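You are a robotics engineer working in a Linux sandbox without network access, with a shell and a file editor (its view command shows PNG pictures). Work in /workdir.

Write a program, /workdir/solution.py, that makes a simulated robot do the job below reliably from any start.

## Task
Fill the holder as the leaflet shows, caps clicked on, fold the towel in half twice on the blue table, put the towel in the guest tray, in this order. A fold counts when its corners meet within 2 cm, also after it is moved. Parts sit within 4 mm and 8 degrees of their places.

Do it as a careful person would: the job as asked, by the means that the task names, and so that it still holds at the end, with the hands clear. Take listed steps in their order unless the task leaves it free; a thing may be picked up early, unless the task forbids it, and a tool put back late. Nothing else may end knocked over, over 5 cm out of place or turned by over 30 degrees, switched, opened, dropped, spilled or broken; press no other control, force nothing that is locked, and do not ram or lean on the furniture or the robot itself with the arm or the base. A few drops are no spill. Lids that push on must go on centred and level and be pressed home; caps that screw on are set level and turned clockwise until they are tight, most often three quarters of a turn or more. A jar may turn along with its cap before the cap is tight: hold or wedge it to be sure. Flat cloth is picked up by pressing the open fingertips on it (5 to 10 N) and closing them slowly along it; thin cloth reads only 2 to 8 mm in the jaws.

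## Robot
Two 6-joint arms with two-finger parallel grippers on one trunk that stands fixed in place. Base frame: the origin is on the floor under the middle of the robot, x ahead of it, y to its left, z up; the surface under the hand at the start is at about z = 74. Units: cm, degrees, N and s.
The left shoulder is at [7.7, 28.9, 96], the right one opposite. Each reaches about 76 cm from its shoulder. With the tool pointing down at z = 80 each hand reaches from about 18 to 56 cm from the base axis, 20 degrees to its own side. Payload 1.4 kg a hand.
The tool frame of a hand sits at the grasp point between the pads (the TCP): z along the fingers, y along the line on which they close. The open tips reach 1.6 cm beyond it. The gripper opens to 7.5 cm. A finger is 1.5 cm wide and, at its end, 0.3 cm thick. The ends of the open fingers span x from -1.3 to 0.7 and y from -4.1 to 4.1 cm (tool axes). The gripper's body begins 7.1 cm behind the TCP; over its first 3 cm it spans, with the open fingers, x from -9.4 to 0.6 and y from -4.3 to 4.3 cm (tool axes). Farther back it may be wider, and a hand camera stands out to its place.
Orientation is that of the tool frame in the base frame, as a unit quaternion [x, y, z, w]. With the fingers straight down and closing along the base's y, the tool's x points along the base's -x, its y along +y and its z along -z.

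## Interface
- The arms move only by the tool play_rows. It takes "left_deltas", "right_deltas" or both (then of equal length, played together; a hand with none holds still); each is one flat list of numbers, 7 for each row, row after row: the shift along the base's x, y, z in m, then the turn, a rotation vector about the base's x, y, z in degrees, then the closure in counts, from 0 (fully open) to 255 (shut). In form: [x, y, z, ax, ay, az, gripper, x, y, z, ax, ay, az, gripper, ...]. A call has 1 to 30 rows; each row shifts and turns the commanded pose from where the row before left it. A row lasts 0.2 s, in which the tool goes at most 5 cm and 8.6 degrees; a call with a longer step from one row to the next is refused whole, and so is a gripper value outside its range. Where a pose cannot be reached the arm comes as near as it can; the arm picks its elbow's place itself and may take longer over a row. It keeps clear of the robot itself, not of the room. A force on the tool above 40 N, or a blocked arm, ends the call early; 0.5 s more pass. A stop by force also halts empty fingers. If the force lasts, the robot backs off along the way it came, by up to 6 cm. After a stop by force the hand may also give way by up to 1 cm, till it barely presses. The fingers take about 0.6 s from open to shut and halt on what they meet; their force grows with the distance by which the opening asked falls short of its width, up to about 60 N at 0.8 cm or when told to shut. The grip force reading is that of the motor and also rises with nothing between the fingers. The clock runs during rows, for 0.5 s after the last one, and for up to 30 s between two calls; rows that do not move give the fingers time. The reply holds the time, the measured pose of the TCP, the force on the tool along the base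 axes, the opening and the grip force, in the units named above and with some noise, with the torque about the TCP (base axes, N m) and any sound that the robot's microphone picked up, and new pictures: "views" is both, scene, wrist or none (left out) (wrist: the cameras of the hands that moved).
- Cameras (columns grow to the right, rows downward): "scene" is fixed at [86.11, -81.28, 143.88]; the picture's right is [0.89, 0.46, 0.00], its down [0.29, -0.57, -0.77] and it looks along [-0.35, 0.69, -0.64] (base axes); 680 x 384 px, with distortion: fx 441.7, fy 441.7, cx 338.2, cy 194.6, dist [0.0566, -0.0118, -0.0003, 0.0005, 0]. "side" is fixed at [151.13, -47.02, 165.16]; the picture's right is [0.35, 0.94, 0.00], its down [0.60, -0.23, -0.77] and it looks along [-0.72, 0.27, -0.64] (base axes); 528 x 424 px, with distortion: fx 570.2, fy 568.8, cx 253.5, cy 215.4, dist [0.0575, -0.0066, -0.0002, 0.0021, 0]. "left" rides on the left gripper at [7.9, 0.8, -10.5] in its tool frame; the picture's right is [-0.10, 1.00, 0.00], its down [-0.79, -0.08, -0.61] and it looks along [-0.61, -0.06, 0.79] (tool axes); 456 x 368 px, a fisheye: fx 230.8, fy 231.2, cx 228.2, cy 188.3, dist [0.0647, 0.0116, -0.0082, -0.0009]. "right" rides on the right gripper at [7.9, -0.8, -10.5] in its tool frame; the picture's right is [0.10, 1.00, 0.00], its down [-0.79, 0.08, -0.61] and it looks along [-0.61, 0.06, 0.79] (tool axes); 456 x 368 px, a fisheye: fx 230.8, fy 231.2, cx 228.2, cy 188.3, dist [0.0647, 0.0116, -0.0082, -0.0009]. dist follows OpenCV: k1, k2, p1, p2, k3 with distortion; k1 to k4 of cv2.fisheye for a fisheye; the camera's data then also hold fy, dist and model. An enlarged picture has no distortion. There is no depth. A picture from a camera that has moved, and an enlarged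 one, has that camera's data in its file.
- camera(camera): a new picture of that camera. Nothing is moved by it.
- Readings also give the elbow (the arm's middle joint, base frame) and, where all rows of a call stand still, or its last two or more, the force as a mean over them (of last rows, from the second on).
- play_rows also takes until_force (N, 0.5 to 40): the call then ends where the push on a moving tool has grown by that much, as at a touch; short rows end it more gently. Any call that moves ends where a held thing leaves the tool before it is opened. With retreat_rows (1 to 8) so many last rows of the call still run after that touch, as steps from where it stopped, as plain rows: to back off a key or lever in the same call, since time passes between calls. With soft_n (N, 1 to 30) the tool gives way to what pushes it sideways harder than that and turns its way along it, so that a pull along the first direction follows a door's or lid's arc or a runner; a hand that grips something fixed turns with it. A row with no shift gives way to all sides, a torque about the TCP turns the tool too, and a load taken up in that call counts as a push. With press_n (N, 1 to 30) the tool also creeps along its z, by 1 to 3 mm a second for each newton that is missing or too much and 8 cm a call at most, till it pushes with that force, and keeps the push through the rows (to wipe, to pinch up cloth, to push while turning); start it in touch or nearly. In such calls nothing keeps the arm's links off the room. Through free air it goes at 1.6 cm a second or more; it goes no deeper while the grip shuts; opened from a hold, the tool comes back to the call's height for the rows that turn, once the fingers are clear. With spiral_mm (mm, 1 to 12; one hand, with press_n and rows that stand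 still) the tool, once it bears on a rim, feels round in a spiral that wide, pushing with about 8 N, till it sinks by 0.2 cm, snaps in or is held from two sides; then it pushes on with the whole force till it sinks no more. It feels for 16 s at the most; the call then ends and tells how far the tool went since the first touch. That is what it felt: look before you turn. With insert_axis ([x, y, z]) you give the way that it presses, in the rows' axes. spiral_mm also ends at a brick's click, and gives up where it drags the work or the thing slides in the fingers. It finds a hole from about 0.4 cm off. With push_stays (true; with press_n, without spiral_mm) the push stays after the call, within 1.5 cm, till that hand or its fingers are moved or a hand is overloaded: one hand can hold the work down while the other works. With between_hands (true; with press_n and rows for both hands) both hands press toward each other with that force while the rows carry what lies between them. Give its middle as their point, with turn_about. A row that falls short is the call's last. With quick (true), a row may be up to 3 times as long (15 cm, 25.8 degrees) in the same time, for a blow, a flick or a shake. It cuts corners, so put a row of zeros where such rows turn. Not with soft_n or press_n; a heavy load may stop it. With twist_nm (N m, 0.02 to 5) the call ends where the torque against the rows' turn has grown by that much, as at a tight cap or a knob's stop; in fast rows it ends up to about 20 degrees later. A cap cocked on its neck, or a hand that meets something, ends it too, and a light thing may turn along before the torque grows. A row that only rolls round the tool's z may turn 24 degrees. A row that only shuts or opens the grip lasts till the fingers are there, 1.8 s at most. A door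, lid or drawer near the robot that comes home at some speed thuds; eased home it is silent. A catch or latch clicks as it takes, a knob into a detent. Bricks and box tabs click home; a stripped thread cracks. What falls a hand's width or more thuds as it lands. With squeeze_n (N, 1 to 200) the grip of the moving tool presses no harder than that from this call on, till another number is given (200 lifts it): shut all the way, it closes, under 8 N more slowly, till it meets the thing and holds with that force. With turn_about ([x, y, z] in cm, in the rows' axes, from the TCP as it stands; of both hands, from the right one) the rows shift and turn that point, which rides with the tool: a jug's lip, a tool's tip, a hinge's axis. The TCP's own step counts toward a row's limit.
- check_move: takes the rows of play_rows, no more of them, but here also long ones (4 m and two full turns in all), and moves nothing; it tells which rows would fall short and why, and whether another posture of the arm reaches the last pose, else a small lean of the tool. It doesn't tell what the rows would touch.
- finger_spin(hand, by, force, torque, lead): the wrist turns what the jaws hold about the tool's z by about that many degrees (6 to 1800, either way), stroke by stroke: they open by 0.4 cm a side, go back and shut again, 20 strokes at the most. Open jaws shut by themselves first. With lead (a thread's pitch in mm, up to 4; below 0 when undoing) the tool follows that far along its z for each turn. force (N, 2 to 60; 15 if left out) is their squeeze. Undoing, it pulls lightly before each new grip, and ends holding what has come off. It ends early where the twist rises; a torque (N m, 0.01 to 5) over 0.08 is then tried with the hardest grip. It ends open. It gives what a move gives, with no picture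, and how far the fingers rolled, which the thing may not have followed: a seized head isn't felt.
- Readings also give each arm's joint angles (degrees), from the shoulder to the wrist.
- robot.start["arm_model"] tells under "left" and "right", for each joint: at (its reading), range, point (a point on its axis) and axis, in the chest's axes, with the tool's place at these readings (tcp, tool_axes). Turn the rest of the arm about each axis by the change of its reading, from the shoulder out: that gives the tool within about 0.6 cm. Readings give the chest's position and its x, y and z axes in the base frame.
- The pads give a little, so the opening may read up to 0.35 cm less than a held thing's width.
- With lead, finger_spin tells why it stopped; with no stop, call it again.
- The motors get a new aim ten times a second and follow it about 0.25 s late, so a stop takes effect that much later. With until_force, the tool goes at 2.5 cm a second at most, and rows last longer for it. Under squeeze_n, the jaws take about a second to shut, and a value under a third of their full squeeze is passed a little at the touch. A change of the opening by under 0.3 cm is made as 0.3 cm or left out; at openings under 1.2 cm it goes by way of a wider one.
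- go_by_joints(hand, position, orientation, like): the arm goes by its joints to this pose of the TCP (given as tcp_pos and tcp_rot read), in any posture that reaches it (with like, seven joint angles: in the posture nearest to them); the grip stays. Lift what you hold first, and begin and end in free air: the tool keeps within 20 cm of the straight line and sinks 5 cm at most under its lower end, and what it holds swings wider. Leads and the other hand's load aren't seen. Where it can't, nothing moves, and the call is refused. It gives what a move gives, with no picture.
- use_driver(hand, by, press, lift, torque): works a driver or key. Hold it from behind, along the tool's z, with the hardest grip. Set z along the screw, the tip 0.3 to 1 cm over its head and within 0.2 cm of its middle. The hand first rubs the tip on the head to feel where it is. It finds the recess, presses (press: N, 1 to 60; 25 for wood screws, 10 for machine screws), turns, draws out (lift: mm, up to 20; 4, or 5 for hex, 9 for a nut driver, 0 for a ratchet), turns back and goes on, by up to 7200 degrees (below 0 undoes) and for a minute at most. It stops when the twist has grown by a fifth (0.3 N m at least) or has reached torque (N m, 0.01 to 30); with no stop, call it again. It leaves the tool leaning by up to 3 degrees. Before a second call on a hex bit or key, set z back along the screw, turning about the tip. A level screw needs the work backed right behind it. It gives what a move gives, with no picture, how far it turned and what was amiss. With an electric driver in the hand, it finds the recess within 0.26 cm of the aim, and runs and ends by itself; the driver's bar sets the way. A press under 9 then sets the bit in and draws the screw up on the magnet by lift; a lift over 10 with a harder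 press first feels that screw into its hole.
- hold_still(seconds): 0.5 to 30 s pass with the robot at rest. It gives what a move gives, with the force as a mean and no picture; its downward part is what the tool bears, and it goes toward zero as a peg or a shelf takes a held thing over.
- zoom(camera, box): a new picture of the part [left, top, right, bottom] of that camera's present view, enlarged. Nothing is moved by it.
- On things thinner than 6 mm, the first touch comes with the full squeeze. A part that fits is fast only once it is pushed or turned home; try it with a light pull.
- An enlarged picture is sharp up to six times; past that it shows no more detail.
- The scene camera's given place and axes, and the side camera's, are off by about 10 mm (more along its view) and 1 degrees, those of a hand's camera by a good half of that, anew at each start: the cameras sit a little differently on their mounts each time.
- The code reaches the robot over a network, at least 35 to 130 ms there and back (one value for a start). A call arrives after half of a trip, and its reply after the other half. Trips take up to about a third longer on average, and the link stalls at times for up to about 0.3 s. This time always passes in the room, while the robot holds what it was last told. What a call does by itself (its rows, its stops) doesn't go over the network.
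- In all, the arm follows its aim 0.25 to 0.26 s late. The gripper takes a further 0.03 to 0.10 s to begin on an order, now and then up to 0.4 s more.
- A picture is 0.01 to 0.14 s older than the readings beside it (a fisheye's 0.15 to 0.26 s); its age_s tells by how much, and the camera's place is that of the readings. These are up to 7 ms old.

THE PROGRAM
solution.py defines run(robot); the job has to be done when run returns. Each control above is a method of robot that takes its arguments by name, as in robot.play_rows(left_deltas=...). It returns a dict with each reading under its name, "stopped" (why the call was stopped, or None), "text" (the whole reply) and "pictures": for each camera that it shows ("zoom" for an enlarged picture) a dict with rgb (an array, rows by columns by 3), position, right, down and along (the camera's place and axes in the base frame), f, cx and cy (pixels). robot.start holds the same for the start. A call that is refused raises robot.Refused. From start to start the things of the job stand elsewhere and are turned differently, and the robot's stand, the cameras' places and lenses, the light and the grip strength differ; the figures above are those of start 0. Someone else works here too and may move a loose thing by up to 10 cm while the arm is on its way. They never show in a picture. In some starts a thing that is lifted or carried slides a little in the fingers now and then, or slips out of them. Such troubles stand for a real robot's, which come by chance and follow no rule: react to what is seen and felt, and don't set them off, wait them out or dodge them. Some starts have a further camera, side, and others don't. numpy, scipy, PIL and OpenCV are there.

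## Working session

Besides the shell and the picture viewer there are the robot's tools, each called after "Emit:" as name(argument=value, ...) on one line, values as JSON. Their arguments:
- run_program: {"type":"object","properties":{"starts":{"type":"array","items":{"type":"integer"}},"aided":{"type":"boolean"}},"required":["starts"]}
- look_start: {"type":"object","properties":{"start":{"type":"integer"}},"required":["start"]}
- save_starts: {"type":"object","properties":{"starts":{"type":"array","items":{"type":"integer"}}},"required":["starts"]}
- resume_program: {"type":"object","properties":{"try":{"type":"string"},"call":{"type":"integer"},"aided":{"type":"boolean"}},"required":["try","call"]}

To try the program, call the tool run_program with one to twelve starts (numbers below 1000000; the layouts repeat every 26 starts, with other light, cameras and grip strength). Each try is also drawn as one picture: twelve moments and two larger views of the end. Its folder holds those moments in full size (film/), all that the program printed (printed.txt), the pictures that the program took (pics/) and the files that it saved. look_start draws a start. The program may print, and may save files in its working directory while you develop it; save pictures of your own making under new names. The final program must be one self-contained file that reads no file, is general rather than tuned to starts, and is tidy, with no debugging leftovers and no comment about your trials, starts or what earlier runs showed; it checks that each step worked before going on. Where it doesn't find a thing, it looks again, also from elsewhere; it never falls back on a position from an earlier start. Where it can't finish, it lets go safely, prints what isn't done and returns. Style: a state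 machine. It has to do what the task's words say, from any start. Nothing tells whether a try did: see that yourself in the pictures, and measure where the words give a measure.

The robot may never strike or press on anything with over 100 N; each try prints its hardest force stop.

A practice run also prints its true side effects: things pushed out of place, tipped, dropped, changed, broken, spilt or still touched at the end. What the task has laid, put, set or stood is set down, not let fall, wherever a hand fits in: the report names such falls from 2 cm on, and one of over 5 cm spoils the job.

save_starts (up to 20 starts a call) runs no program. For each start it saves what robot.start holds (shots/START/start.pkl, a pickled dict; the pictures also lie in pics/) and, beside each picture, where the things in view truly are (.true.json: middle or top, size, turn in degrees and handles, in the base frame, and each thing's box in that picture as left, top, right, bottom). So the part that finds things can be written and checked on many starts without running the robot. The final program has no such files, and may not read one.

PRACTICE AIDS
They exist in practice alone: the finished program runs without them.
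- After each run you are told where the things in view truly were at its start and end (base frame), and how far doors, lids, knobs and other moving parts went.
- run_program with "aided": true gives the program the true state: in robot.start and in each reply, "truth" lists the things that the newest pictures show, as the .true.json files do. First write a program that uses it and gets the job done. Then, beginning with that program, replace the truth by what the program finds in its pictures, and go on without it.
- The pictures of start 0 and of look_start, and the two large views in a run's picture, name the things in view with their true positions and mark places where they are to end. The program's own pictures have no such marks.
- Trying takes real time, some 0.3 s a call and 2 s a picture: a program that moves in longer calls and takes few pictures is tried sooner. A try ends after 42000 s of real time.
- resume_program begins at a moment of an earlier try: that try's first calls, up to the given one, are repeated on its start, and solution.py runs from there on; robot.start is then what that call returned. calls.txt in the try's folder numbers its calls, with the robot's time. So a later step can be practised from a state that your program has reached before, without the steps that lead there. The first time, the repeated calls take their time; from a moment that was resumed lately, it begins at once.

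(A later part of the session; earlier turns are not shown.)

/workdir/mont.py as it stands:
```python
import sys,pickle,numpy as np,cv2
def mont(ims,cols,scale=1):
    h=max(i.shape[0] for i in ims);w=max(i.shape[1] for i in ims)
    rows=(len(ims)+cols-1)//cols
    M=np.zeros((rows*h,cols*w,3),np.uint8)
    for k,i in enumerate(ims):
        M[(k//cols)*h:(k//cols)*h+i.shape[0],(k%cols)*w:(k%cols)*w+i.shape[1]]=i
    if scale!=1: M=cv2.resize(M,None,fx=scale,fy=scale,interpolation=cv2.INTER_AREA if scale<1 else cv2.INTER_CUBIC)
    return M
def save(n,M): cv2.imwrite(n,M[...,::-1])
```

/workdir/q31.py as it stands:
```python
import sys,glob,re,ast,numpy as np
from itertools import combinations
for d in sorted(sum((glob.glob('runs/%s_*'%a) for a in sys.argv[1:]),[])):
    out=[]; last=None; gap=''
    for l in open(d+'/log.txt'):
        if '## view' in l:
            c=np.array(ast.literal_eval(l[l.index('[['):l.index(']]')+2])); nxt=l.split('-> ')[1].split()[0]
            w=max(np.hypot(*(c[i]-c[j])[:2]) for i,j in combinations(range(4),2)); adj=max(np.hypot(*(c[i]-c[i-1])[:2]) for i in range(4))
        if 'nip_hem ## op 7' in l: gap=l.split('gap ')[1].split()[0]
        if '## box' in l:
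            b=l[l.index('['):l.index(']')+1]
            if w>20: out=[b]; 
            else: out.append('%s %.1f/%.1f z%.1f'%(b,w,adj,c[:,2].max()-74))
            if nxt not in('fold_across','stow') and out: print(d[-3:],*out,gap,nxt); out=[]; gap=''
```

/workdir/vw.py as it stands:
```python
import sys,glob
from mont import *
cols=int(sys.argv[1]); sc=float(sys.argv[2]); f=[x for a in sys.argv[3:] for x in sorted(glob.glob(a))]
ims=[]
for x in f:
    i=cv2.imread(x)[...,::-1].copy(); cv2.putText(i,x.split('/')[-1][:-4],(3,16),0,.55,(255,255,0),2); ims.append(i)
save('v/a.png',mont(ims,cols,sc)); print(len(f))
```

```bash
cd /workdir && grep -h -B12 "## patted" runs/080_*/log.txt | grep "## released\|## patted" | cut -c1-200; python q31.py 080
```

```text
  ## released [[37.3, -29.8, 76.7], [37.1, -30.0, 74.8], [36.1, -30.7, 75.4], [36.1, -30.7, 76.0]] open 0.27 d03,12 1.5 1.2 01,23 0.3 0.0 02,13 1.5 1.2
  ## patted [[37.2, -29.8, 76.6], [37.0, -30.0, 74.8], [36.1, -30.7, 75.4], [36.0, -30.7, 76.0]] open 0.26 d03,12 1.5 1.1 01,23 0.3 0.1 02,13 1.4 1.2
  ## released [[41.3, -36.7, 74.8], [39.8, -37.4, 77.8], [38.9, -38.0, 76.1], [38.7, -37.5, 74.8]] open 0.26 d03,12 2.7 1.1 01,23 1.7 0.5 02,13 2.7 1.1
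  ## patted [[41.4, -36.8, 74.8], [39.7, -37.3, 77.3], [38.9, -37.9, 75.7], [38.6, -37.5, 74.8]] open 0.26 d03,12 2.9 1.0 01,23 1.8 0.5 02,13 2.7 1.1
  ## released [[39.2, -35.5, 75.3], [38.6, -37.3, 75.9], [40.0, -36.3, 76.6], [38.5, -36.4, 74.8]] open 0.26 d03,12 1.1 1.7 01,23 1.9 1.5 02,13 1.1 0.9
  ## patted [[39.2, -35.5, 75.3], [38.6, -37.3, 75.9], [40.0, -36.3, 76.6], [38.5, -36.4, 74.8]] open 0.26 d03,12 1.1 1.7 01,23 1.9 1.5 02,13 1.1 0.9
  ## released [[64.4, -28.2, 75.5], [64.0, -27.9, 74.9], [64.1, -26.7, 74.8], [64.6, -28.0, 76.7]] open 0.26 d03,12 0.3 1.2 01,23 0.5 1.4 02,13 1.5 0.6
  ## patted [[64.4, -28.3, 75.5], [64.0, -27.9, 74.9], [64.1, -26.6, 74.8], [64.6, -28.0, 76.7]] open 0.26 d03,12 0.4 1.3 01,23 0.6 1.5 02,13 1.7 0.6
  ## released [[44.9, -34.8, 75.0], [44.9, -33.8, 75.8], [45.1, -34.5, 76.9], [45.9, -34.3, 74.8]] open 0.26 d03,12 1.1 0.7 01,23 1.0 0.8 02,13 0.4 1.1
  ## patted [[44.9, -34.8, 75.1], [44.9, -33.8, 75.8], [45.1, -34.3, 76.7], [45.9, -34.3, 74.8]] open 0.26 d03,12 1.1 0.5 01,23 1.0 0.8 02,13 0.5 1.1
  ## released [[41.0, -38.8, 77.0], [42.1, -39.4, 74.8], [44.0, -37.8, 75.4], [40.9, -38.9, 77.8]] open 0.25 d03,12 0.1 2.5 01,23 1.3 3.3 02,13 3.2 1.3
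  ## patted [[42.3, -35.9, 75.0], [42.3, -36.8, 74.8], [44.4, -35.3, 75.1], [41.1, -35.4, 77.3]] open 0.25 d03,12 1.3 2.6 01,23 0.9 3.3 02,13 2.2 1.8
  ## released [[34.5, -37.3, 76.5], [34.0, -37.5, 74.8], [33.8, -37.2, 75.3], [32.9, -38.0, 75.6]] open 0.26 d03,12 1.7 0.4 01,23 0.5 1.2 02,13 0.7 1.2
  ## patted [[34.5, -37.3, 76.5], [34.0, -37.5, 74.8], [33.8, -37.2, 75.3], [32.9, -38.0, 75.6]] open 0.26 d03,12 1.7 0.4 01,23 0.5 1.2 02,13 0.7 1.2
  ## released [[34.0, -37.6, 74.8], [34.2, -38.0, 77.4], [32.8, -38.9, 76.4], [33.1, -38.2, 75.0]] open 0.26 d03,12 1.1 1.7 01,23 0.4 0.8 02,13 1.8 1.1
  ## patted [[33.9, -37.5, 74.8], [34.1, -38.0, 77.3], [32.8, -38.9, 76.4], [33.0, -38.2, 75.1]] open 0.26 d03,12 1.1 1.6 01,23 0.5 0.7 02,13 1.8 1.1
  ## released [[61.9, -31.4, 75.6], [62.0, -31.6, 77.4], [62.5, -30.4, 77.2], [62.1, -31.3, 75.0]] open 0.26 d03,12 0.2 1.3 01,23 0.2 1.0 02,13 1.2 0.3
  ## patted [[61.9, -31.3, 75.3], [62.0, -31.5, 76.6], [62.5, -30.4, 76.8], [62.1, -31.3, 74.8]] open 0.26 d03,12 0.2 1.2 01,23 0.2 1.0 02,13 1.1 0.2
  ## released [[63.3, -31.6, 77.0], [63.7, -31.7, 74.8], [62.9, -31.3, 75.2], [62.7, -32.3, 77.1]] open 0.26 d03,12 0.9 0.9 01,23 0.4 1.0 02,13 0.5 1.2
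  ## patted [[63.3, -31.6, 76.6], [63.7, -31.7, 74.8], [62.9, -31.3, 75.2], [62.7, -32.2, 76.5]] open 0.26 d03,12 0.8 0.9 01,23 0.4 0.9 02,13 0.5 1.1
  ## released [[63.7, -26.5, 74.8], [62.4, -29.2, 76.8], [62.1, -29.6, 74.8], [65.6, -28.7, 75.3]] open 0.27 d03,12 2.9 0.5 01,23 3.0 3.6 02,13 3.5 3.2
  ## patted [[63.7, -26.5, 74.8], [62.3, -29.2, 76.5], [62.0, -29.7, 74.8], [65.7, -28.7, 75.3]] open 0.27 d03,12 3.0 0.6 01,23 3.0 3.8 02,13 3.6 3.4
  ## released [[62.2, -25.9, 76.5], [61.8, -26.7, 74.8], [61.6, -26.7, 75.4], [61.8, -27.4, 75.8]] open 0.26 d03,12 1.6 0.2 01,23 0.9 0.7 02,13 1.0 0.7
  ## patted [[62.0, -25.8, 76.5], [61.8, -26.7, 74.8], [61.5, -26.7, 75.4], [61.7, -27.4, 75.8]] open 0.26 d03,12 1.6 0.3 01,23 0.9 0.7 02,13 1.0 0.7
  ## released [[62.2, -27.4, 74.8], [63.2, -27.1, 77.9], [63.9, -28.4, 75.9], [62.9, -27.8, 75.4]] open 0.26 d03,12 0.8 1.5 01,23 1.0 1.2 02,13 2.0 0.8
  ## patted [[62.2, -27.4, 74.8], [63.1, -27.2, 77.3], [63.8, -28.5, 75.8], [62.8, -27.9, 75.4]] open 0.27 d03,12 0.8 1.5 01,23 0.9 1.2 02,13 1.9 0.8
  ## released [[29.7, -26.8, 75.1], [29.6, -27.2, 75.8], [30.5, -27.3, 77.0], [30.8, -26.8, 74.8]] open 0.26 d03,12 1.1 0.9 01,23 0.4 0.6 02,13 0.9 1.3
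  ## patted [[29.7, -26.8, 75.1], [29.5, -27.2, 75.7], [30.4, -27.2, 76.9], [30.8, -26.8, 74.8]] open 0.27 d03,12 1.1 0.9 01,23 0.4 0.6 02,13 0.8 1.4
  ## released [[30.0, -27.4, 78.3], [28.6, -28.0, 74.8], [28.8, -27.3, 76.1], [28.6, -27.7, 76.7]] open 0.26 d03,12 1.4 0.7 01,23 1.5 0.4 02,13 1.2 0.3
  ## patted [[29.8, -27.2, 77.3], [28.2, -28.2, 74.8], [28.4, -27.3, 75.9], [28.2, -27.7, 76.6]] open 0.26 d03,12 1.7 0.9 01,23 1.9 0.4 02,13 1.4 0.5
  ## released [[54.5, 5.8, 75.4], [54.9, 5.5, 74.8], [55.7, 6.7, 74.8], [55.3, 6.2, 76.7]] open 0.26 d03,12 0.9 1.4 01,23 0.5 0.6 02,13 1.5 0.8
  ## patted [[54.5, 5.7, 75.4], [54.9, 5.5, 74.8], [55.7, 6.7, 74.8], [55.3, 6.2, 76.7]] open 0.26 d03,12 0.9 1.4 01,23 0.4 0.6 02,13 1.6 0.8
  ## released [[53.0, 5.5, 75.1], [52.8, 5.7, 75.6], [53.8, 6.2, 77.0], [53.5, 6.7, 74.8]] open 0.26 d03,12 1.3 1.1 01,23 0.3 0.6 02,13 1.1 1.2
  ## patted [[53.0, 5.5, 75.1], [52.8, 5.7, 75.6], [53.9, 6.2, 76.9], [53.5, 6.7, 74.8]] open 0.26 d03,12 1.3 1.2 01,23 0.3 0.6 02,13 1.1 1.2
  ## released [[62.7, -15.9, 74.8], [63.1, -15.5, 77.0], [62.7, -16.9, 76.0], [62.6, -16.9, 75.4]] open 0.26 d03,12 1.0 1.5 01,23 0.6 0.1 02,13 1.0 1.5
  ## patted [[62.6, -15.9, 74.8], [62.9, -15.5, 77.0], [62.7, -16.8, 76.0], [62.6, -16.8, 75.5]] open 0.26 d03,12 0.9 1.3 01,23 0.5 0.1 02,13 0.9 1.3
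  ## released [[63.7, -15.4, 76.5], [64.1, -15.5, 74.8], [63.4, -16.6, 75.2], [63.0, -16.4, 76.1]] open 0.26 d03,12 1.2 1.3 01,23 0.4 0.4 02,13 1.2 1.4
  ## patted [[63.5, -15.2, 76.4], [64.0, -15.5, 74.8], [63.3, -16.6, 75.2], [62.9, -16.3, 76.0]] open 0.26 d03,12 1.3 1.3 01,23 0.6 0.5 02,13 1.4 1.4
  ## released [[23.6, -41.2, 76.3], [24.4, -41.0, 75.6], [22.5, -38.4, 74.8], [22.7, -39.8, 77.9]] open 0.25 d03,12 1.7 3.2 01,23 0.8 1.4 02,13 3.0 2.1
  ## patted [[23.1, -41.2, 75.5], [23.8, -40.9, 74.8], [22.4, -38.2, 74.8], [22.3, -40.1, 77.3]] open 0.25 d03,12 1.4 3.0 01,23 0.8 1.9 02,13 3.1 1.7
  ## released [[23.4, -40.1, 75.0], [23.7, -40.2, 76.3], [22.5, -39.1, 78.3], [24.9, -38.8, 74.9]] open 0.25 d03,12 2.0 1.6 01,23 0.3 2.4 02,13 1.3 1.8
  ## patted [[23.2, -40.4, 74.8], [23.5, -40.3, 75.4], [22.2, -39.4, 77.1], [25.0, -38.4, 74.9]] open 0.25 d03,12 2.7 1.6 01,23 0.3 3.0 02,13 1.4 2.4
217 [13.2 40.8 12.2] [13.2 20.6 12.5] 1.3/1.3 z2.4 [14.2 20.7 12.7] 1.5/1.5 z2.6 1.3 finish
218 [13.1 40.2 12.6] [13.6 20.3 12.2] 1.5/1.5 z2.5 [13.4 19.8 12.5] 2.9/2.9 z3.3 1.35 finish
218 [13.  40.  12.4] [13.4 20.4 12.5] 1.6/1.6 z2.5 [14.1 19.5 12.7] 1.9/1.9 z2.6 1.18 finish
219 [13.  40.9 12.5] [13.7 20.4 13. ] 1.3/1.3 z2.5 [14.9 20.  13. ] 1.7/1.5 z2.7 1.06 finish
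219 [13.1 40.5 12.6] [14.7 20.6 13.5] 2.8/2.8 z2.2  shake_out
219 [13.4 40.5 12.7] [14.9 20.5 12.2] 2.1/2.1 z2.2  shake_out
220 [13.9 40.3 12.6] [13.4 20.3 12.7] 1.5/1.3 z2.3 [13.6 19.1 12.1] 1.1/1.1 z2.7 1.22 finish
220 [13.  41.1 12.4] [13.4 20.3 13. ] 1.2/1.1 z2.0 [13.5 20.8 12.7] 3.3/3.3 z3.3 1.07 finish
221 [13.1 40.4 12.6] [13.3 20.8 12.7] 1.7/1.7 z2.1 [13.4 19.9 12.4] 1.7/1.7 z2.5 1.2 finish
221 [13.1 40.3 12.4] [13.3 20.5 12.7] 1.9/1.9 z2.7 [13.6 21.1 12.7] 1.8/1.6 z3.3 1.23 finish
222 [13.  40.5 12.5] [13.5 20.4 12.3] 1.9/1.9 z2.5 [14.7 19.8 12.7] 1.2/1.2 z2.8 1.29 finish
222 [13.2 40.9 12.2] [13.5 20.8 12.4] 1.9/1.9 z2.8 [14.7 20.1 12.8] 1.1/0.9 z2.6 1.06 finish
222 [13.  41.  12.5] [13.9 21.  13. ] 2.5/2.5 z2.4 [14.8 20.7 13.7] 3.8/3.8 z2.5 0.89 finish
223 [13.3 40.7 12.5] [13.4 20.9 12.9] 2.2/2.2 z2.2 [14.8 20.4 12.9] 1.6/1.6 z2.5 1.12 finish
223 [13.2 40.6 12.4] [13.9 20.7 13.3] 1.8/1.8 z3.0 [15.5 20.1 13.1] 1.9/1.5 z3.3 1.14 finish
227 [13.2 40.1 12.5] [13.4 20.2 12.5] 1.2/1.2 z2.6 [13.4 19.1 12.7] 1.4/1.1 z2.9 1.2 finish
227 [13.  40.  12.4] [13.6 20.5 13. ] 1.6/1.6 z2.3 [13.4 20.5 12.6] 1.9/1.9 z3.3 1.46 finish
238 [13.3 40.2 12.7] [13.2 20.2 12.2] 1.5/1.5 z2.5 [14.8 19.8 13. ] 1.6/1.4 z2.7 1.22 finish
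238 [13.5 40.1 12.6] [13.4 20.1 12.9] 1.3/1.2 z2.5 [14.3 19.8 12. ] 1.3/1.3 z2.9 1.28 finish
241 [13.2 40.6 12.6] [13.5 20.  12.3] 1.5/1.4 z2.5 [14.3 20.3 13. ] 1.3/1.3 z3.0 1.17 finish
241 [13.2 40.9 12.6] [14.5 20.2 13.7] 1.5/1.4 z2.6  shake_out
241 [13.5 40.9 12.6] [13.5 20.4 12.6] 1.4/1.3 z2.4 [13.8 21.  13. ] 1.4/1.3 z2.4 1.19 finish
242 [13.  41.8 11.9] [13.2 20.2 12.3] 1.8/1.8 z2.3 [16.5 20.1 12.3] 3.1/3.0 z3.3 1.3 shake_out
242 [13.  40.6 12.3] [13.2 20.2 12.5] 1.5/1.5 z2.4 [16.  19.7 12.8] 3.0/3.0 z3.1 1.33 finish
```

```bash
cd /workdir && grep -n "== stow" runs/080_start218/log.txt runs/080_start220/log.txt runs/080_start242/log.txt runs/080_start222/log.txt; ls runs/080_start218/o* runs/080_start220/o* runs/080_start242/o* | grep stow | tr '\n' ' '; python vw.py 4 0.6 $(ls runs/080_start218/o03*stow*) $(ls runs/080_start220/o06*stow*)
```

```text
runs/080_start218/log.txt:511:== stow call 359 real 1138
runs/080_start218/log.txt:814:== stow call 573 real 2162
runs/080_start220/log.txt:592:== stow call 419 real 1253
runs/080_start220/log.txt:881:== stow call 619 real 2091
runs/080_start242/log.txt:673:== stow call 475 real 1667
runs/080_start242/log.txt:1059:== stow call 748 real 3047
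runs/080_start222/log.txt:509:== stow call 357 real 1019
runs/080_start222/log.txt:831:== stow call 588 real 2070
runs/080_start222/log.txt:1156:== stow call 819 real 3107
runs/080_start218/o0370_stow_si.png runs/080_start218/o0372_stow_si.png runs/080_start218/o0374_stow_si.png runs/080_start218/o0379_stow_si.png runs/080_start218/o0384_stow_si.png runs/080_start218/o0583_stow_si.png runs/080_start218/o0585_stow_si.png runs/080_start218/o0587_stow_si.png runs/080_start218/o0592_stow_si.png runs/080_start218/o0597_stow_si.png runs/080_start220/o0431_stow_si.png runs/080_start220/o0433_stow_si.png runs/080_start220/o0435_stow_si.png runs/080_start220/o0440_stow_si.png runs/080_start220/o0445_stow_si.png runs/080_start220/o0630_stow_si.png runs/080_start220/o0632_stow_si.png runs/080_start220/o0634_stow_si.png runs/080_start220/o0639_stow_si.png runs/080_start220/o0644_stow_si.png runs/080_start242/o0486_stow_si.png runs/080_start242/o0488_stow_si.png runs/080_start242/o0490_stow_si.png runs/080_start242/o0495_stow_si.png runs/080_start242/o0500_stow_si.png runs/080_start242/o0758_stow_si.png runs/080_start242/o0760_stow_si.png runs/080_start242/o0762_stow_si.png runs/080_start242/o0767_stow_si.png runs/080_start242/o0772_stow_si.png 10
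```

View /workdir/v/a.png

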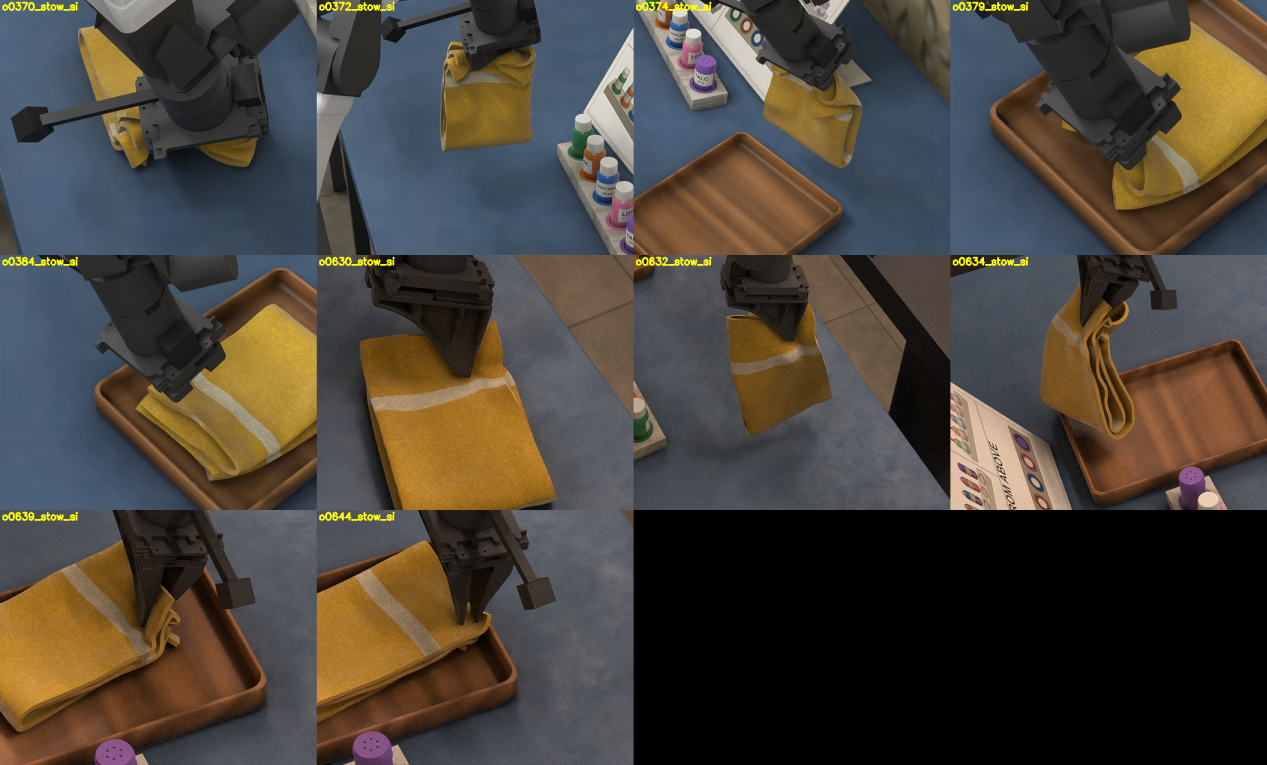

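```bash
cd /workdir; cat x_transfer.py; cat x4.py | head -60; cat variants.txt
```

```text
def main(robot):
    job,state=resumed(robot); sc=job.scene; Lf,Rt=job.arms
    Rt.park(); e,n=fold2(job,Lf); Lf.park(); arm=Rt; rel4('stack',e,n)
    end,op,leans,press,drag,mid,H=variant()
    c=TC().mean(0); h=azimuth(n)
    edge=c+mid*n+(18.6*e if end>0 else 0*e)
    t0=tilt_for(arm,at_height(edge,84),h,leans[0],end,op); L('##tilt',t0); side=edge_pinch(job,arm,edge,end*e,h,t0,op,leans,press,see=True); rel4('pinched',e,n); shot(job,'pinched',r=20)
    p=nip_of(arm.pose)
    sweep({arm:np.array([auto(arm,p+z*UP-end*e*x,h,leans[1],side,t0) for x,z in((1,5),(4,11),(9,16),(14,H+3))])}); rel4('hang',e,n); shot(job,'hang',r=20)
    T=np.array([48.1,-42.3,74.5]); ax=level(-29.)
    ax=ax*np.sign(ax@(T-arm.linkage.base)); h2=azimuth(-ax)-90*side; L('##h2',h2); goal=T-ax*(9.5-(op-2)/2)+0.8*UP; e2=-ax*end; n2=level(h2)
    d=np.array([-2,0,1.5,3.5,6,10,14,H-1.3]); back=np.maximum(d,0); back=0.85*back+drag*(1-np.exp(-back/4)); back=back[-1]-back
    poses=np.array([tipped(goal+(d[-1]-x)*UP+b*ax,h2,t,ln,side,0) for x,b,t,ln in zip(d,back,np.full(8,t0),np.linspace(35,leans[1],8))])
    A=arm.reach(arm.pose)[0]; sweep({arm:arm.calibration.true_links(arm.hand,lin(A,arm.reach(poses[0])[0],6))[:,6]}); rel4('over',e2,n2); shot(job,'over',r=20)
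    sweep({arm:poses[1:5]},2); rel4('touch',e2,n2); shot(job,'touch',r=20)
    sweep({arm:poses[5:]},2); rel4('down',e2,n2); shot(job,'down',r=20)
    arm.grip(4,6); rel4('open',e2,n2); zoomtip(job,arm,'open'); arm.line(raised(arm.pose,4),1); arm.rise(); rel4('free',e2,n2); shot(job,'free',r=20); zoomtip(job,arm,'free')
def main(robot):
    global STACK_GRIP,LIFT_STACK,LAY_STACK
    job,state=resumed(robot)
    lines=open('/workdir/variants.txt').read().strip().split('\n'); mine=[l for l in lines if l.startswith(str(_START))][0]; lines.remove(mine)
    open('/workdir/variants.txt','w').write('\n'.join(lines)+'\n')
    v=dict(along=5,op=7,lean=26,press=7,clear=1.0,rest=.43,floor=-.3,chunk=0,lift=0,end=1.6,rows=15); mod=eval('dict(%s)'%mine[4:]); v.update(mod); L('  ## VARIANT',mod)
    g=STACK_GRIP=EdgeGrip(4,v['along'],v['op'],v['lean'],v['press'],v['clear'],v['floor'],v['rows']); g.gaps=np.linspace(v['op'],v['end'],v['rows'])
    leans=np.minimum(np.degrees(np.arcsin((v['rest']*4/(g.gaps+.3)).clip(0,1))),v['lean']); g.lean=v.get('carry',26); g.start[1,3]=g.lean
    g.outer_finger=stroke(g.along,g.gaps-g.hem+v.get('drag',0)*(v['op']-g.gaps),v['floor']+v['lift']*((g.hem-1.5-g.gaps)/2).clip(0,1),leans,0)
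    LIFT_STACK,LAY_STACK=carry_strokes(g); exec(v.get('code',''),globals())
    global release
    rel=release
    def release(arms,opening=3.0,ways_out=None):
        fr=_sys._getframe(1).f_locals; arm,P,side=arms[0],fr['poses'][-1],fr['side']; F=flat_pose(0,0,azimuth(P[:3,1])-90)[:3,:3]
        at=lambda rows:[shift(F@(np.array(r)*(1,side,1)))@P for r in rows]
        if 'back' in v: sweep({arm:at(v['back'])},1)
        if 'peel' in v:
            G=np.linspace(1.1,v['peel'],11); y=P[:3,1]*side; Q=[shift((g-1.1)/2*y*(v.get('k',1),v.get('k',1),-1))@P for g in G]
            arm.link.play({arm:arm.rows(np.concatenate([[arm.command],arm.linkage.tool(arm.aim_for(np.array(Q[:1]+Q)))]),np.r_[G[1:],G[-1],G[-1]])}); v['open']=v['peel']
        rel(arms,v.get('open',4.0),[at(v['out'])] if 'out' in v else None)
    LAY_STACK[:,3]=np.linspace(35,v.get('down',26),8); LAY_STACK[-1,2]=v.get('h',1.3)
    play=Link.play
    def chunked(self,rows,**k):
        (arm,R),=list(rows.items())[:1]
        if not (v['chunk'] and _sys._getframe(1).f_code.co_name=='take_hold' and len(R)>10): return play(self,rows,**k)
        for i in range(0,len(R),v['chunk']):
            r=play(self,{arm:R[i:i+v['chunk']]}); L('    ## closing',arm.gap,nip_of(arm),TC().tolist())
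            cv2.imwrite('z%04d.png'%ncall(),self.call('zoom',camera=arm.hand,box=[118,110,338,290])['pictures']['zoom']['rgb'][...,::-1])
            if r['stopped']: break
        return r
    Link.play=chunked
    job.stow(); arm=min(job.arms,key=lambda a:norm(place(a.pose)-place(job.scene.tray))); fixed_views(job.link,job.scene)
    c0=np.array([t for t in robot.start['truth'] if 'towel' in t['name']][0]['own_corners']); o=np.argsort(c0[:,2]); c=TC()[o]; side=job.ends[1].side
    G=flat_pose(*c[0,:2],job.open_side); q=carry(inverse(G),c)*(1,side,1)
    if (place(job.scene.tray)-c[0])@G[:3,0]<0: q[:,:2]*=-1
    print('sum %.1f worst %.1f'%(q[1,1]+q[2,1]-q[3,1],norm((q-np.roll(q,1,0))[:,:2]).max()),mod,'b,c,d',*q[1:].round(1),[l.split()[9] for l in open('log.txt') if 'nip_hem' in l])
```

```bash
cd /workdir && python vw.py 4 0.6 $(ls runs/080_start242/o0*stow*) runs/080_start242/t5* runs/080_start242/t78*; ./lw 080_start242 748 775 200
```

```text
15
748 camera right _look2>look>picture
  ## view area 257 views 2 -> stow [[31.7, -3.3, 75.0], [31.6, -3.5, 75.7], [32.6, -2.4, 76.4], [31.5, -3.2, 74.3]] open 0.26 d03,12 0.2 1.5 01,23 0.2 1.4 02,13 1.3 0.3
  ## box [13.2 20.2 12.5] tray -32.1
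== stow call 748 real 3047
749 t1406 look_at>travel 10  r [ 28.48 -31.02  96.16] F[-0.1  0.6  0. ] gap 7.48/0.0 
750 camera right _look2>look>picture
751 camera side look_at_tray>fixed_views>picture
752 camera scene look_at_tray>fixed_views>picture
753 t1411 hover>travel 10  r [34.64 -4.39 86.25] F[-0.3 -0.9  1. ] gap 7.48/0.1 
754 camera right _look2>look>picture
      sight_corner ## right score 0.99 moved [-0.5  0.3 -1. ] {0: [0.5, -0.7, 1.0], 1: [0.5, -0.5, 1.7], 2: [0.7, -2.0, 2.4], 3: [0.3, -0.6, 0.3]} 
755 t1412 take_hold>hover>line 4  r [36.36 -3.63 80.38] F[-0.2  0.5  0.4] gap 7.48/0.0 
756 t1414 take_hold>hover>approach 4  r [36.51 -3.66 78.1 ] F[0.5 0.7 0.6] gap 7.48/0.2 
757 t1415 take_stack>take_hold>take_hold 6 {'squeeze_n': 200} r [36.17 -3.87 76.19] F[ 0.   1.2 13.1] gap 7.48/0.1 
758 t1420 take_stack>take_hold>take_hold 16  r [35.73 -4.27 75.56] F[-2.6 -4.9 18.8] gap 1.33/57.9 
      nip_hem ## op 7.4 right calls 6 gap 1.33 57.9 stray [-0.1 -0.2] nip [ 4.8 -3.   0.3] tilt 4 side -1 {0: [1.2, -0.9, 0.7], 1: [2.0, 0.4, 1.0], 2: [1.2, -1.5, 5.1], 3: [1.7, -0.5, 0.2]}
759 zoom side [237, 185, 326, 274] take_stack>sweep>film
760 t1424 take_stack>sweep>sweep 17  r [48.04  8.06 98.69] F[-1.6 -2.  -1. ] gap 1.3/56.2 
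761 zoom side [172, 140, 347, 315] take_stack>sweep>film
762 t1429 lay_stack>sweep>sweep 19  r [ 18.5  -18.47  98.33] F[0.8 1.  0.5] gap 1.22/51.4 
763 zoom side [248, 84, 385, 220] lay_stack>sweep>film
764 camera right _look2>look>picture
765 camera side lay_stack>fixed_views>picture
766 camera scene lay_stack>fixed_views>picture
767 t1434 lay_stack>sweep>sweep 22  r [ 24.67 -34.79  77.28] F[0.9 1.3 3. ] gap 1.19/51.2 
768 zoom side [226, 128, 304, 206] lay_stack>sweep>film
769 t1442 lay_stack>release>release 6  r [ 25.11 -35.46  76.92] F[-0.6 -0.2  0.8] gap 3.97/0.5 
770 t1444 release>rise>line 9  r [ 25.04 -35.03  85.9 ] F[-0.9 -0.1  0.3] gap 3.97/0.1 
  ## released [[23.4, -40.1, 75.0], [23.7, -40.2, 76.3], [22.5, -39.1, 78.3], [24.9, -38.8, 74.9]] open 0.25 d03,12 2.0 1.6 01,23 0.3 2.4 02,13 1.3 1.8
      release 
771 t1445 lay_stack>pat_down>grip 1  r [ 25.08 -35.06  86.03] F[ 0.2 -0.4  0.5] gap 1.16/0.2 
772 t1451 pat_down>sweep>sweep 24  r [ 23.33 -38.11  81.3 ] F[ 1.1 -0.8  0.2] gap 1.16/0.1 
773 zoom side [221, 112, 307, 199] pat_down>sweep>film
774 t1452 pat_down>rise>line 3  r [ 23.   -37.59  85.46] F[-0.2  0.2 -0.5] gap 1.16/0.0 
  ## patted [[23.2, -40.4, 74.8], [23.5, -40.3, 75.4], [22.2, -39.4, 77.1], [25.0, -38.4, 74.9]] open 0.25 d03,12 2.7 1.6 01,23 0.3 3.0 02,13 1.4 2.4
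      pat_down 
== view_towel call 774 real 3245
775 camera side survey_towel>fixed_views>picture
```

View /workdir/v/a.png

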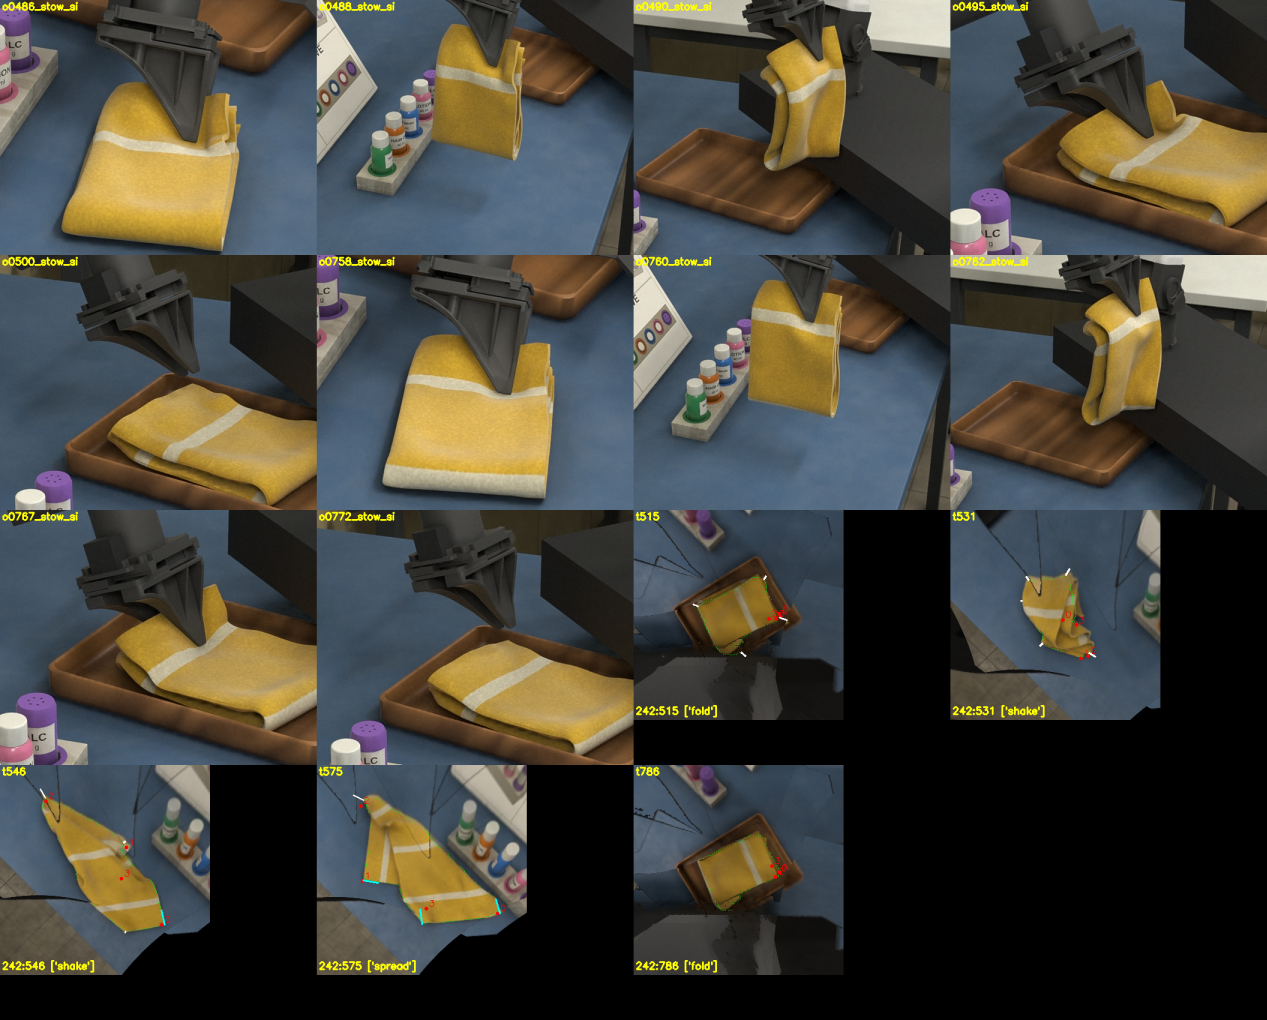

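```bash
cd /workdir && ./lw 080_start220 624 642 230 | grep -v "zoom\|camera"; grep -h "nip_hem ## op 7.4" runs/080_*/log.txt | cut -c18-220; ./lw 080_start222 793 819 230 | grep -v "zoom\|camera"; python vw.py 4 0.6 $(ls runs/080_start222/o08*) 
```

```text
624 t1110 hover>travel 19  r [32.35 -7.32 86.18] F[ 0.9 -0.2 -0.2] gap 7.47/0.1 
      sight_corner ## right score 0.90 moved [-0.9  0.5 -2. ] {0: [1.5, -0.3, 1.3], 1: [1.7, -0.3, 0.8], 2: [0.9, -0.5, 0.4], 3: [1.2, -1.4, 2.0]} 
626 t1112 take_hold>hover>line 4  r [33.61 -5.72 80.79] F[ 0.2 -1.3  0.2] gap 7.47/0.0 
627 t1113 take_hold>hover>approach 4  r [33.49 -5.8  78.49] F[-0.5 -0.7  1.4] gap 7.47/0.0 
628 t1115 take_stack>take_hold>take_hold 6 {'squeeze_n': 200} r [33.2  -5.52 76.49] F[ 0.2  1.4 12.2] gap 7.51/0.0 
629 t1119 take_stack>take_hold>take_hold 16  r [32.91 -5.94 76.51] F[-1.  -2.4 16. ] gap 1.78/13.2  right hand out of reach, approached as far as the arm can: row 14 (row 14: the arm would m
630 t1120 take_stack>take_hold>take_hold 2  r [33.14 -5.89 76.68] F[-0.1 -4.6 16.2] gap 1.07/46.2 
      nip_hem ## op 7.4 right calls 7 gap 1.07 46.2 stray [-0.2 -0. ] nip [ 4.9 -3.   0.1] tilt 13 side -1 {0: [2.1, -0.8, 2.1], 1: [2.9, -1.0, 1.3], 2: [1.7, -2.2, 0.8], 3: [1.8, -0.8, 4.8]}
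632 t1124 take_stack>sweep>sweep 13  r [37.11  6.57 96.17] F[-1.8 -2.8 -0.7] gap 1.0/41.9 
634 t1131 lay_stack>sweep>sweep 28  r [ 61.44 -42.34  95.32] F[-1.4  0.  -1.2] gap 0.89/37.7 
639 t1136 lay_stack>sweep>sweep 21  r [ 47.68 -40.61  77.68] F[-4.1  0.1 12.4] gap 0.89/37.4 
641 t1138 lay_stack>release>release 6  r [ 47.19 -40.61  77.19] F[-1.8 -0.5 11. ] gap 4.03/0.1 
642 t1140 release>rise>line 9  r [ 43.6  -43.53  83.03] F[-0.5  0.2 -0.2] gap 3.96/0.1 
  ## released [[41.0, -38.8, 77.0], [42.1, -39.4, 74.8], [44.0, -37.8, 75.4], [40.9, -38.9, 77.8]] open 0.25 d03,12 0.1 2.5 01,23 1.3 3.3 02,13 3.2 1.3
      release 
op 7.4 right calls 6 gap 1.3 57.2 stray [ 0.1 -0. ] nip [ 4.9 -2.7  0.3] tilt 13 side -1 {0: [0.2, -0.9, 5.0], 1: [0.6, -1.0, 0.4], 2: [0.9, 0.0, 0.3], 3: [0.6, 0.3, 1.4]}
op 7.4 right calls 7 gap 1.35 48.7 stray [0.  0.1] nip [ 5.1 -3.3  0.7] tilt 13 side -1 {0: [3.6, -0.5, 0.3], 1: [2.2, -1.2, 5.5], 2: [2.7, -0.1, 2.7], 3: [2.4, 0.1, 0.6]}
op 7.4 right calls 6 gap 1.18 49.9 stray [0.  0.2] nip [ 4.9 -2.5  0.3] tilt 12 side -1 {0: [2.0, 0.9, 0.5], 1: [2.6, 0.9, 1.1], 2: [1.5, 0.0, 4.1], 3: [3.2, 0.8, 0.3]}
op 7.4 right calls 6 gap 1.06 48.2 stray [-0.3 -0.1] nip [ 5.  -3.   0.2] tilt 35 side -1 {0: [3.2, -0.7, 2.4], 1: [2.6, -0.9, 1.6], 2: [2.7, -1.5, 0.5], 3: [3.1, -0.3, 4.6]}
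op 7.4 right calls 8 gap 1.22 48.7 stray [-0.2  0.1] nip [ 5.4 -4.3  0.9] tilt 13 side -1 {0: [2.5, -2.7, 2.0], 1: [1.9, -1.8, 4.5], 2: [2.0, -3.2, 5.2], 3: [2.2, -3.2, 1.1]}
op 7.4 right calls 7 gap 1.07 46.2 stray [-0.2 -0. ] nip [ 4.9 -3.   0.1] tilt 13 side -1 {0: [2.1, -0.8, 2.1], 1: [2.9, -1.0, 1.3], 2: [1.7, -2.2, 0.8], 3: [1.8, -0.8, 4.8]}
op 7.4 right calls 6 gap 1.2 49.5 stray [-0.1  0.1] nip [ 4.9 -3.   0.1] tilt 13 side -1 {0: [1.5, -2.1, 4.5], 1: [1.8, -2.4, 0.3], 2: [1.7, -2.6, 0.8], 3: [1.9, -1.2, 1.3]}
op 7.4 right calls 6 gap 1.23 46.8 stray [-0.1  0.1] nip [ 4.8 -3.   0. ] tilt 12 side -1 {0: [1.5, -2.8, 0.8], 1: [1.9, -2.6, 4.9], 2: [2.6, -1.3, 2.3], 3: [2.4, -1.5, 0.9]}
op 7.4 right calls 7 gap 1.29 55.3 stray [0.1 0.3] nip [ 5.7 -3.3  0.9] tilt 36 side -1 {0: [2.3, -2.9, 1.5], 1: [2.4, -1.9, 2.1], 2: [2.4, -1.9, 5.3], 3: [2.7, -2.5, 0.3]}
op 7.4 right calls 7 gap 1.06 54.9 stray [-0.2  0. ] nip [ 5.8 -2.8  0.9] tilt 37 side -1 {0: [3.0, -1.2, 4.8], 1: [3.0, -2.5, 1.0], 2: [2.6, -1.9, 1.9], 3: [2.8, -1.5, 2.8]}
op 7.4 right calls 6 gap 0.89 59.6 stray [0.1 0.3] nip [ 5.1 -3.5  0.2] tilt 35 side -1 {0: [3.1, -3.0, 0.2], 1: [1.6, -1.3, 4.8], 2: [2.1, -2.8, 0.9], 3: [2.8, -3.0, 0.6]}
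op 7.4 right calls 6 gap 1.12 59.2 stray [-0.1  0.2] nip [ 5.1 -3.4  0.3] tilt 35 side -1 {0: [2.2, -1.7, 3.8], 1: [3.8, -1.8, 0.3], 2: [2.5, -2.0, 1.1], 3: [2.7, -1.6, 1.7]}
op 7.4 right calls 6 gap 1.14 58.4 stray [-0.1  0.2] nip [ 5.1 -2.9  0.4] tilt 36 side -1 {0: [3.9, -1.3, 0.3], 1: [3.2, -0.6, 4.5], 2: [3.8, -1.5, 1.9], 3: [3.2, -1.4, 0.7]}
op 7.4 right calls 6 gap 1.2 49.0 stray [0.1 0.3] nip [ 5.2 -2.4  0.2] tilt 13 side -1 {0: [2.2, 0.0, 0.7], 1: [2.4, 0.6, 1.6], 2: [1.4, -1.3, 4.4], 3: [2.3, -0.1, 0.2]}
op 7.4 right calls 6 gap 1.46 45.0 stray [-0. -0.] nip [ 5.  -2.9  0.3] tilt 13 side -1 {0: [1.2, -1.7, 4.8], 1: [2.3, -0.9, 0.3], 2: [1.8, -1.1, 0.7], 3: [2.4, -0.7, 1.1]}
op 7.4 left calls 6 gap 1.22 50.0 stray [-0.2  0.1] nip [ 5.1 -2.9  0.3] tilt 28 side -1 {0: [1.5, -0.6, 2.2], 1: [1.9, -1.0, 1.3], 2: [2.0, -1.5, 0.3], 3: [1.5, -1.2, 4.1]}
op 7.4 left calls 6 gap 1.28 46.3 stray [-0.1  0. ] nip [ 5.  -3.   0.3] tilt 28 side -1 {0: [1.6, -1.6, 0.7], 1: [1.3, -0.9, 1.4], 2: [1.2, -0.7, 4.8], 3: [2.6, -0.8, 0.3]}
op 7.4 right calls 6 gap 1.17 59.0 stray [-0.3  0.1] nip [ 4.7 -2.7  0. ] tilt 35 side -1 {0: [2.4, -0.6, 0.2], 1: [1.4, -0.1, 4.4], 2: [1.4, -0.7, 1.6], 3: [1.9, -0.6, 0.6]}
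op 7.4 right calls 6 gap 1.19 56.9 stray [-0.1  0.2] nip [ 4.9 -2.9  0.1] tilt 35 side -1 {0: [2.5, -0.2, 3.8], 1: [2.4, -1.4, 0.3], 2: [2.3, -1.0, 1.5], 3: [1.9, -0.7, 1.9]}
op 7.4 right calls 7 gap 1.3 51.5 stray [0.1 0. ] nip [ 5.  -4.   0.8] tilt 4 side -1 {0: [1.5, -1.3, 1.8], 1: [1.7, -1.8, 0.7], 2: [2.1, -2.3, 0.2], 3: [1.9, -3.1, 5.6]}
op 7.4 right calls 6 gap 1.33 57.9 stray [-0.1 -0.2] nip [ 4.8 -3.   0.3] tilt 4 side -1 {0: [1.2, -0.9, 0.7], 1: [2.0, 0.4, 1.0], 2: [1.2, -1.5, 5.1], 3: [1.7, -0.5, 0.2]}
  ## view area 510 views 4 -> fold_across [[46.1, -8.5, 74.3], [25.9, 25.7, 74.3], [26.2, 25.2, 75.5], [45.9, -8.4, 74.9]] open 0.52 d03,12 0.2 0.6 01,23 39.7 38.9 02,13 39.1 39.5
  ## box [13.  41.  12.5] tray -60.8
== fold_across call 793 real 3034
794 t1400 hover>travel 19  l [28.44 27.4  84.99] F[ 0.2 -1.2  0.4] gap 4.95/0.2 
      sight_corner ## left score 0.98 moved [-0.1 -0.6  1. ] {1: [0.0, 0.6, 0.3], 2: [0.0, -0.0, 1.5]} 
796 t1401 take_hold>hover>line 4  l [31.1  27.9  79.12] F[-0.9 -0.2  0.5] gap 4.95/0.1 
797 t1402 take_hold>hover>approach 4  l [31.05 28.07 76.83] F[-0.3  0.4 -0.4] gap 4.95/0.1 
798 t1404 fold_across>take_hold>take_hold 6 {'squeeze_n': 200} l [31.12 27.71 75.56] F[-1.5 -1.3 11.7] gap 4.95/0.1 
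799 t1406 fold_across>take_hold>take_hold 9  l [31.97 27.95 75.58] F[-1.   0.4  2.4] gap 0.69/49.4 stopped in row 8 (left hand): the force on the tool passed its limit at 55 
800 t1407 fold_across>take_hold>take_hold 1  l [31.97 27.93 75.58] F[ 0.4 -0.9  3.5] gap 0.69/49.4 
      nip_hem ## op 5.0 left calls 7 gap 0.69 49.4 stray [ 0.1 -0. ] nip [ 7.5 -1.9  0.8] tilt 22 side 1 {1: [3.0, 2.5, 0.3], 2: [2.2, 1.7, 2.5]}
802 t1411 fold_across>sweep>sweep 17  l [43.79  4.6  87.41] F[-1.7  1.  -1. ] gap 0.66/46.9 
      sight_corner ## left score 0.96 moved [-2.2  3.8  1. ] {0: [0.1, -0.6, 0.3], 3: [0.0, -0.9, 0.9]} 
805 t1413 fold_across>sweep>sweep 4  l [44.42  2.52 82.31] F[-1.3  0.7 -0.8] gap 0.66/46.4 
807 t1414 fold_across>sweep>sweep 4  l [45.54  3.61 78.48] F[ 0.4 -1.4  1.1] gap 0.63/46.3 
      laid ## left nip [ 6.3 -6.5  2.9] lean -5 {0: [0.2, -0.6, 0.3], 3: [0.0, -0.9, 1.0]}
809 t1416 fold_across>release>release 6  l [45.36  3.75 78.14] F[-0.6  0.5  0.8] gap 3.0/0.1 
810 t1418 release>sweep>sweep 6  l [46.68  1.76 81.71] F[-1.1  1.3  0.4] gap 3.0/0.0 
812 t1420 release>rise>line 4  l [46.27  2.38 84.95] F[ 0.1  0.9 -1.1] gap 3.0/0.1 
  ## released [[44.3, -5.3, 74.3], [43.3, -6.6, 76.4], [44.7, -7.6, 75.0], [44.1, -5.2, 74.8]] open 0.29 d03,12 0.2 1.7 01,23 1.6 2.5 02,13 2.3 1.6
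      release 
      after ## {0: [0.1, -0.7, 0.3], 1: [-1.4, -0.1, 2.4], 2: [-0.7, 1.5, 1.0], 3: [0.0, -0.9, 0.8]}
== view_towel call 813 real 3098
814 t1421 rise>line 1  l [45.88  2.78 85.29] F[ 0.9 -0.5  1.4] gap 3.0/0.1 
815 t1423 look_at>travel 10  l [44.52  5.44 90.29] F[ 0.1 -1.3 -0.2] gap 7.49/0.1 
817 t1428 park>travel 20  l [ 19.18  49.38 100.02] F[0.8 0.3 0.7] gap 7.49/0.0 
818 t1432 look_at>travel 18  r [ 43.44 -10.09 100.5 ] F[1.7 0.8 1.2] gap 7.49/0.1 
  ## view area 268 views 2 -> stow [[44.3, -5.3, 74.3], [43.3, -6.6, 76.4], [44.7, -7.6, 75.0], [44.1, -5.2, 74.8]] open 0.29 d03,12 0.2 1.7 01,23 1.6 2.5 02,13 2.3 1.6
  ## box [13.9 21.  13. ] tray -44.0
== stow call 819 real 3107
10
```

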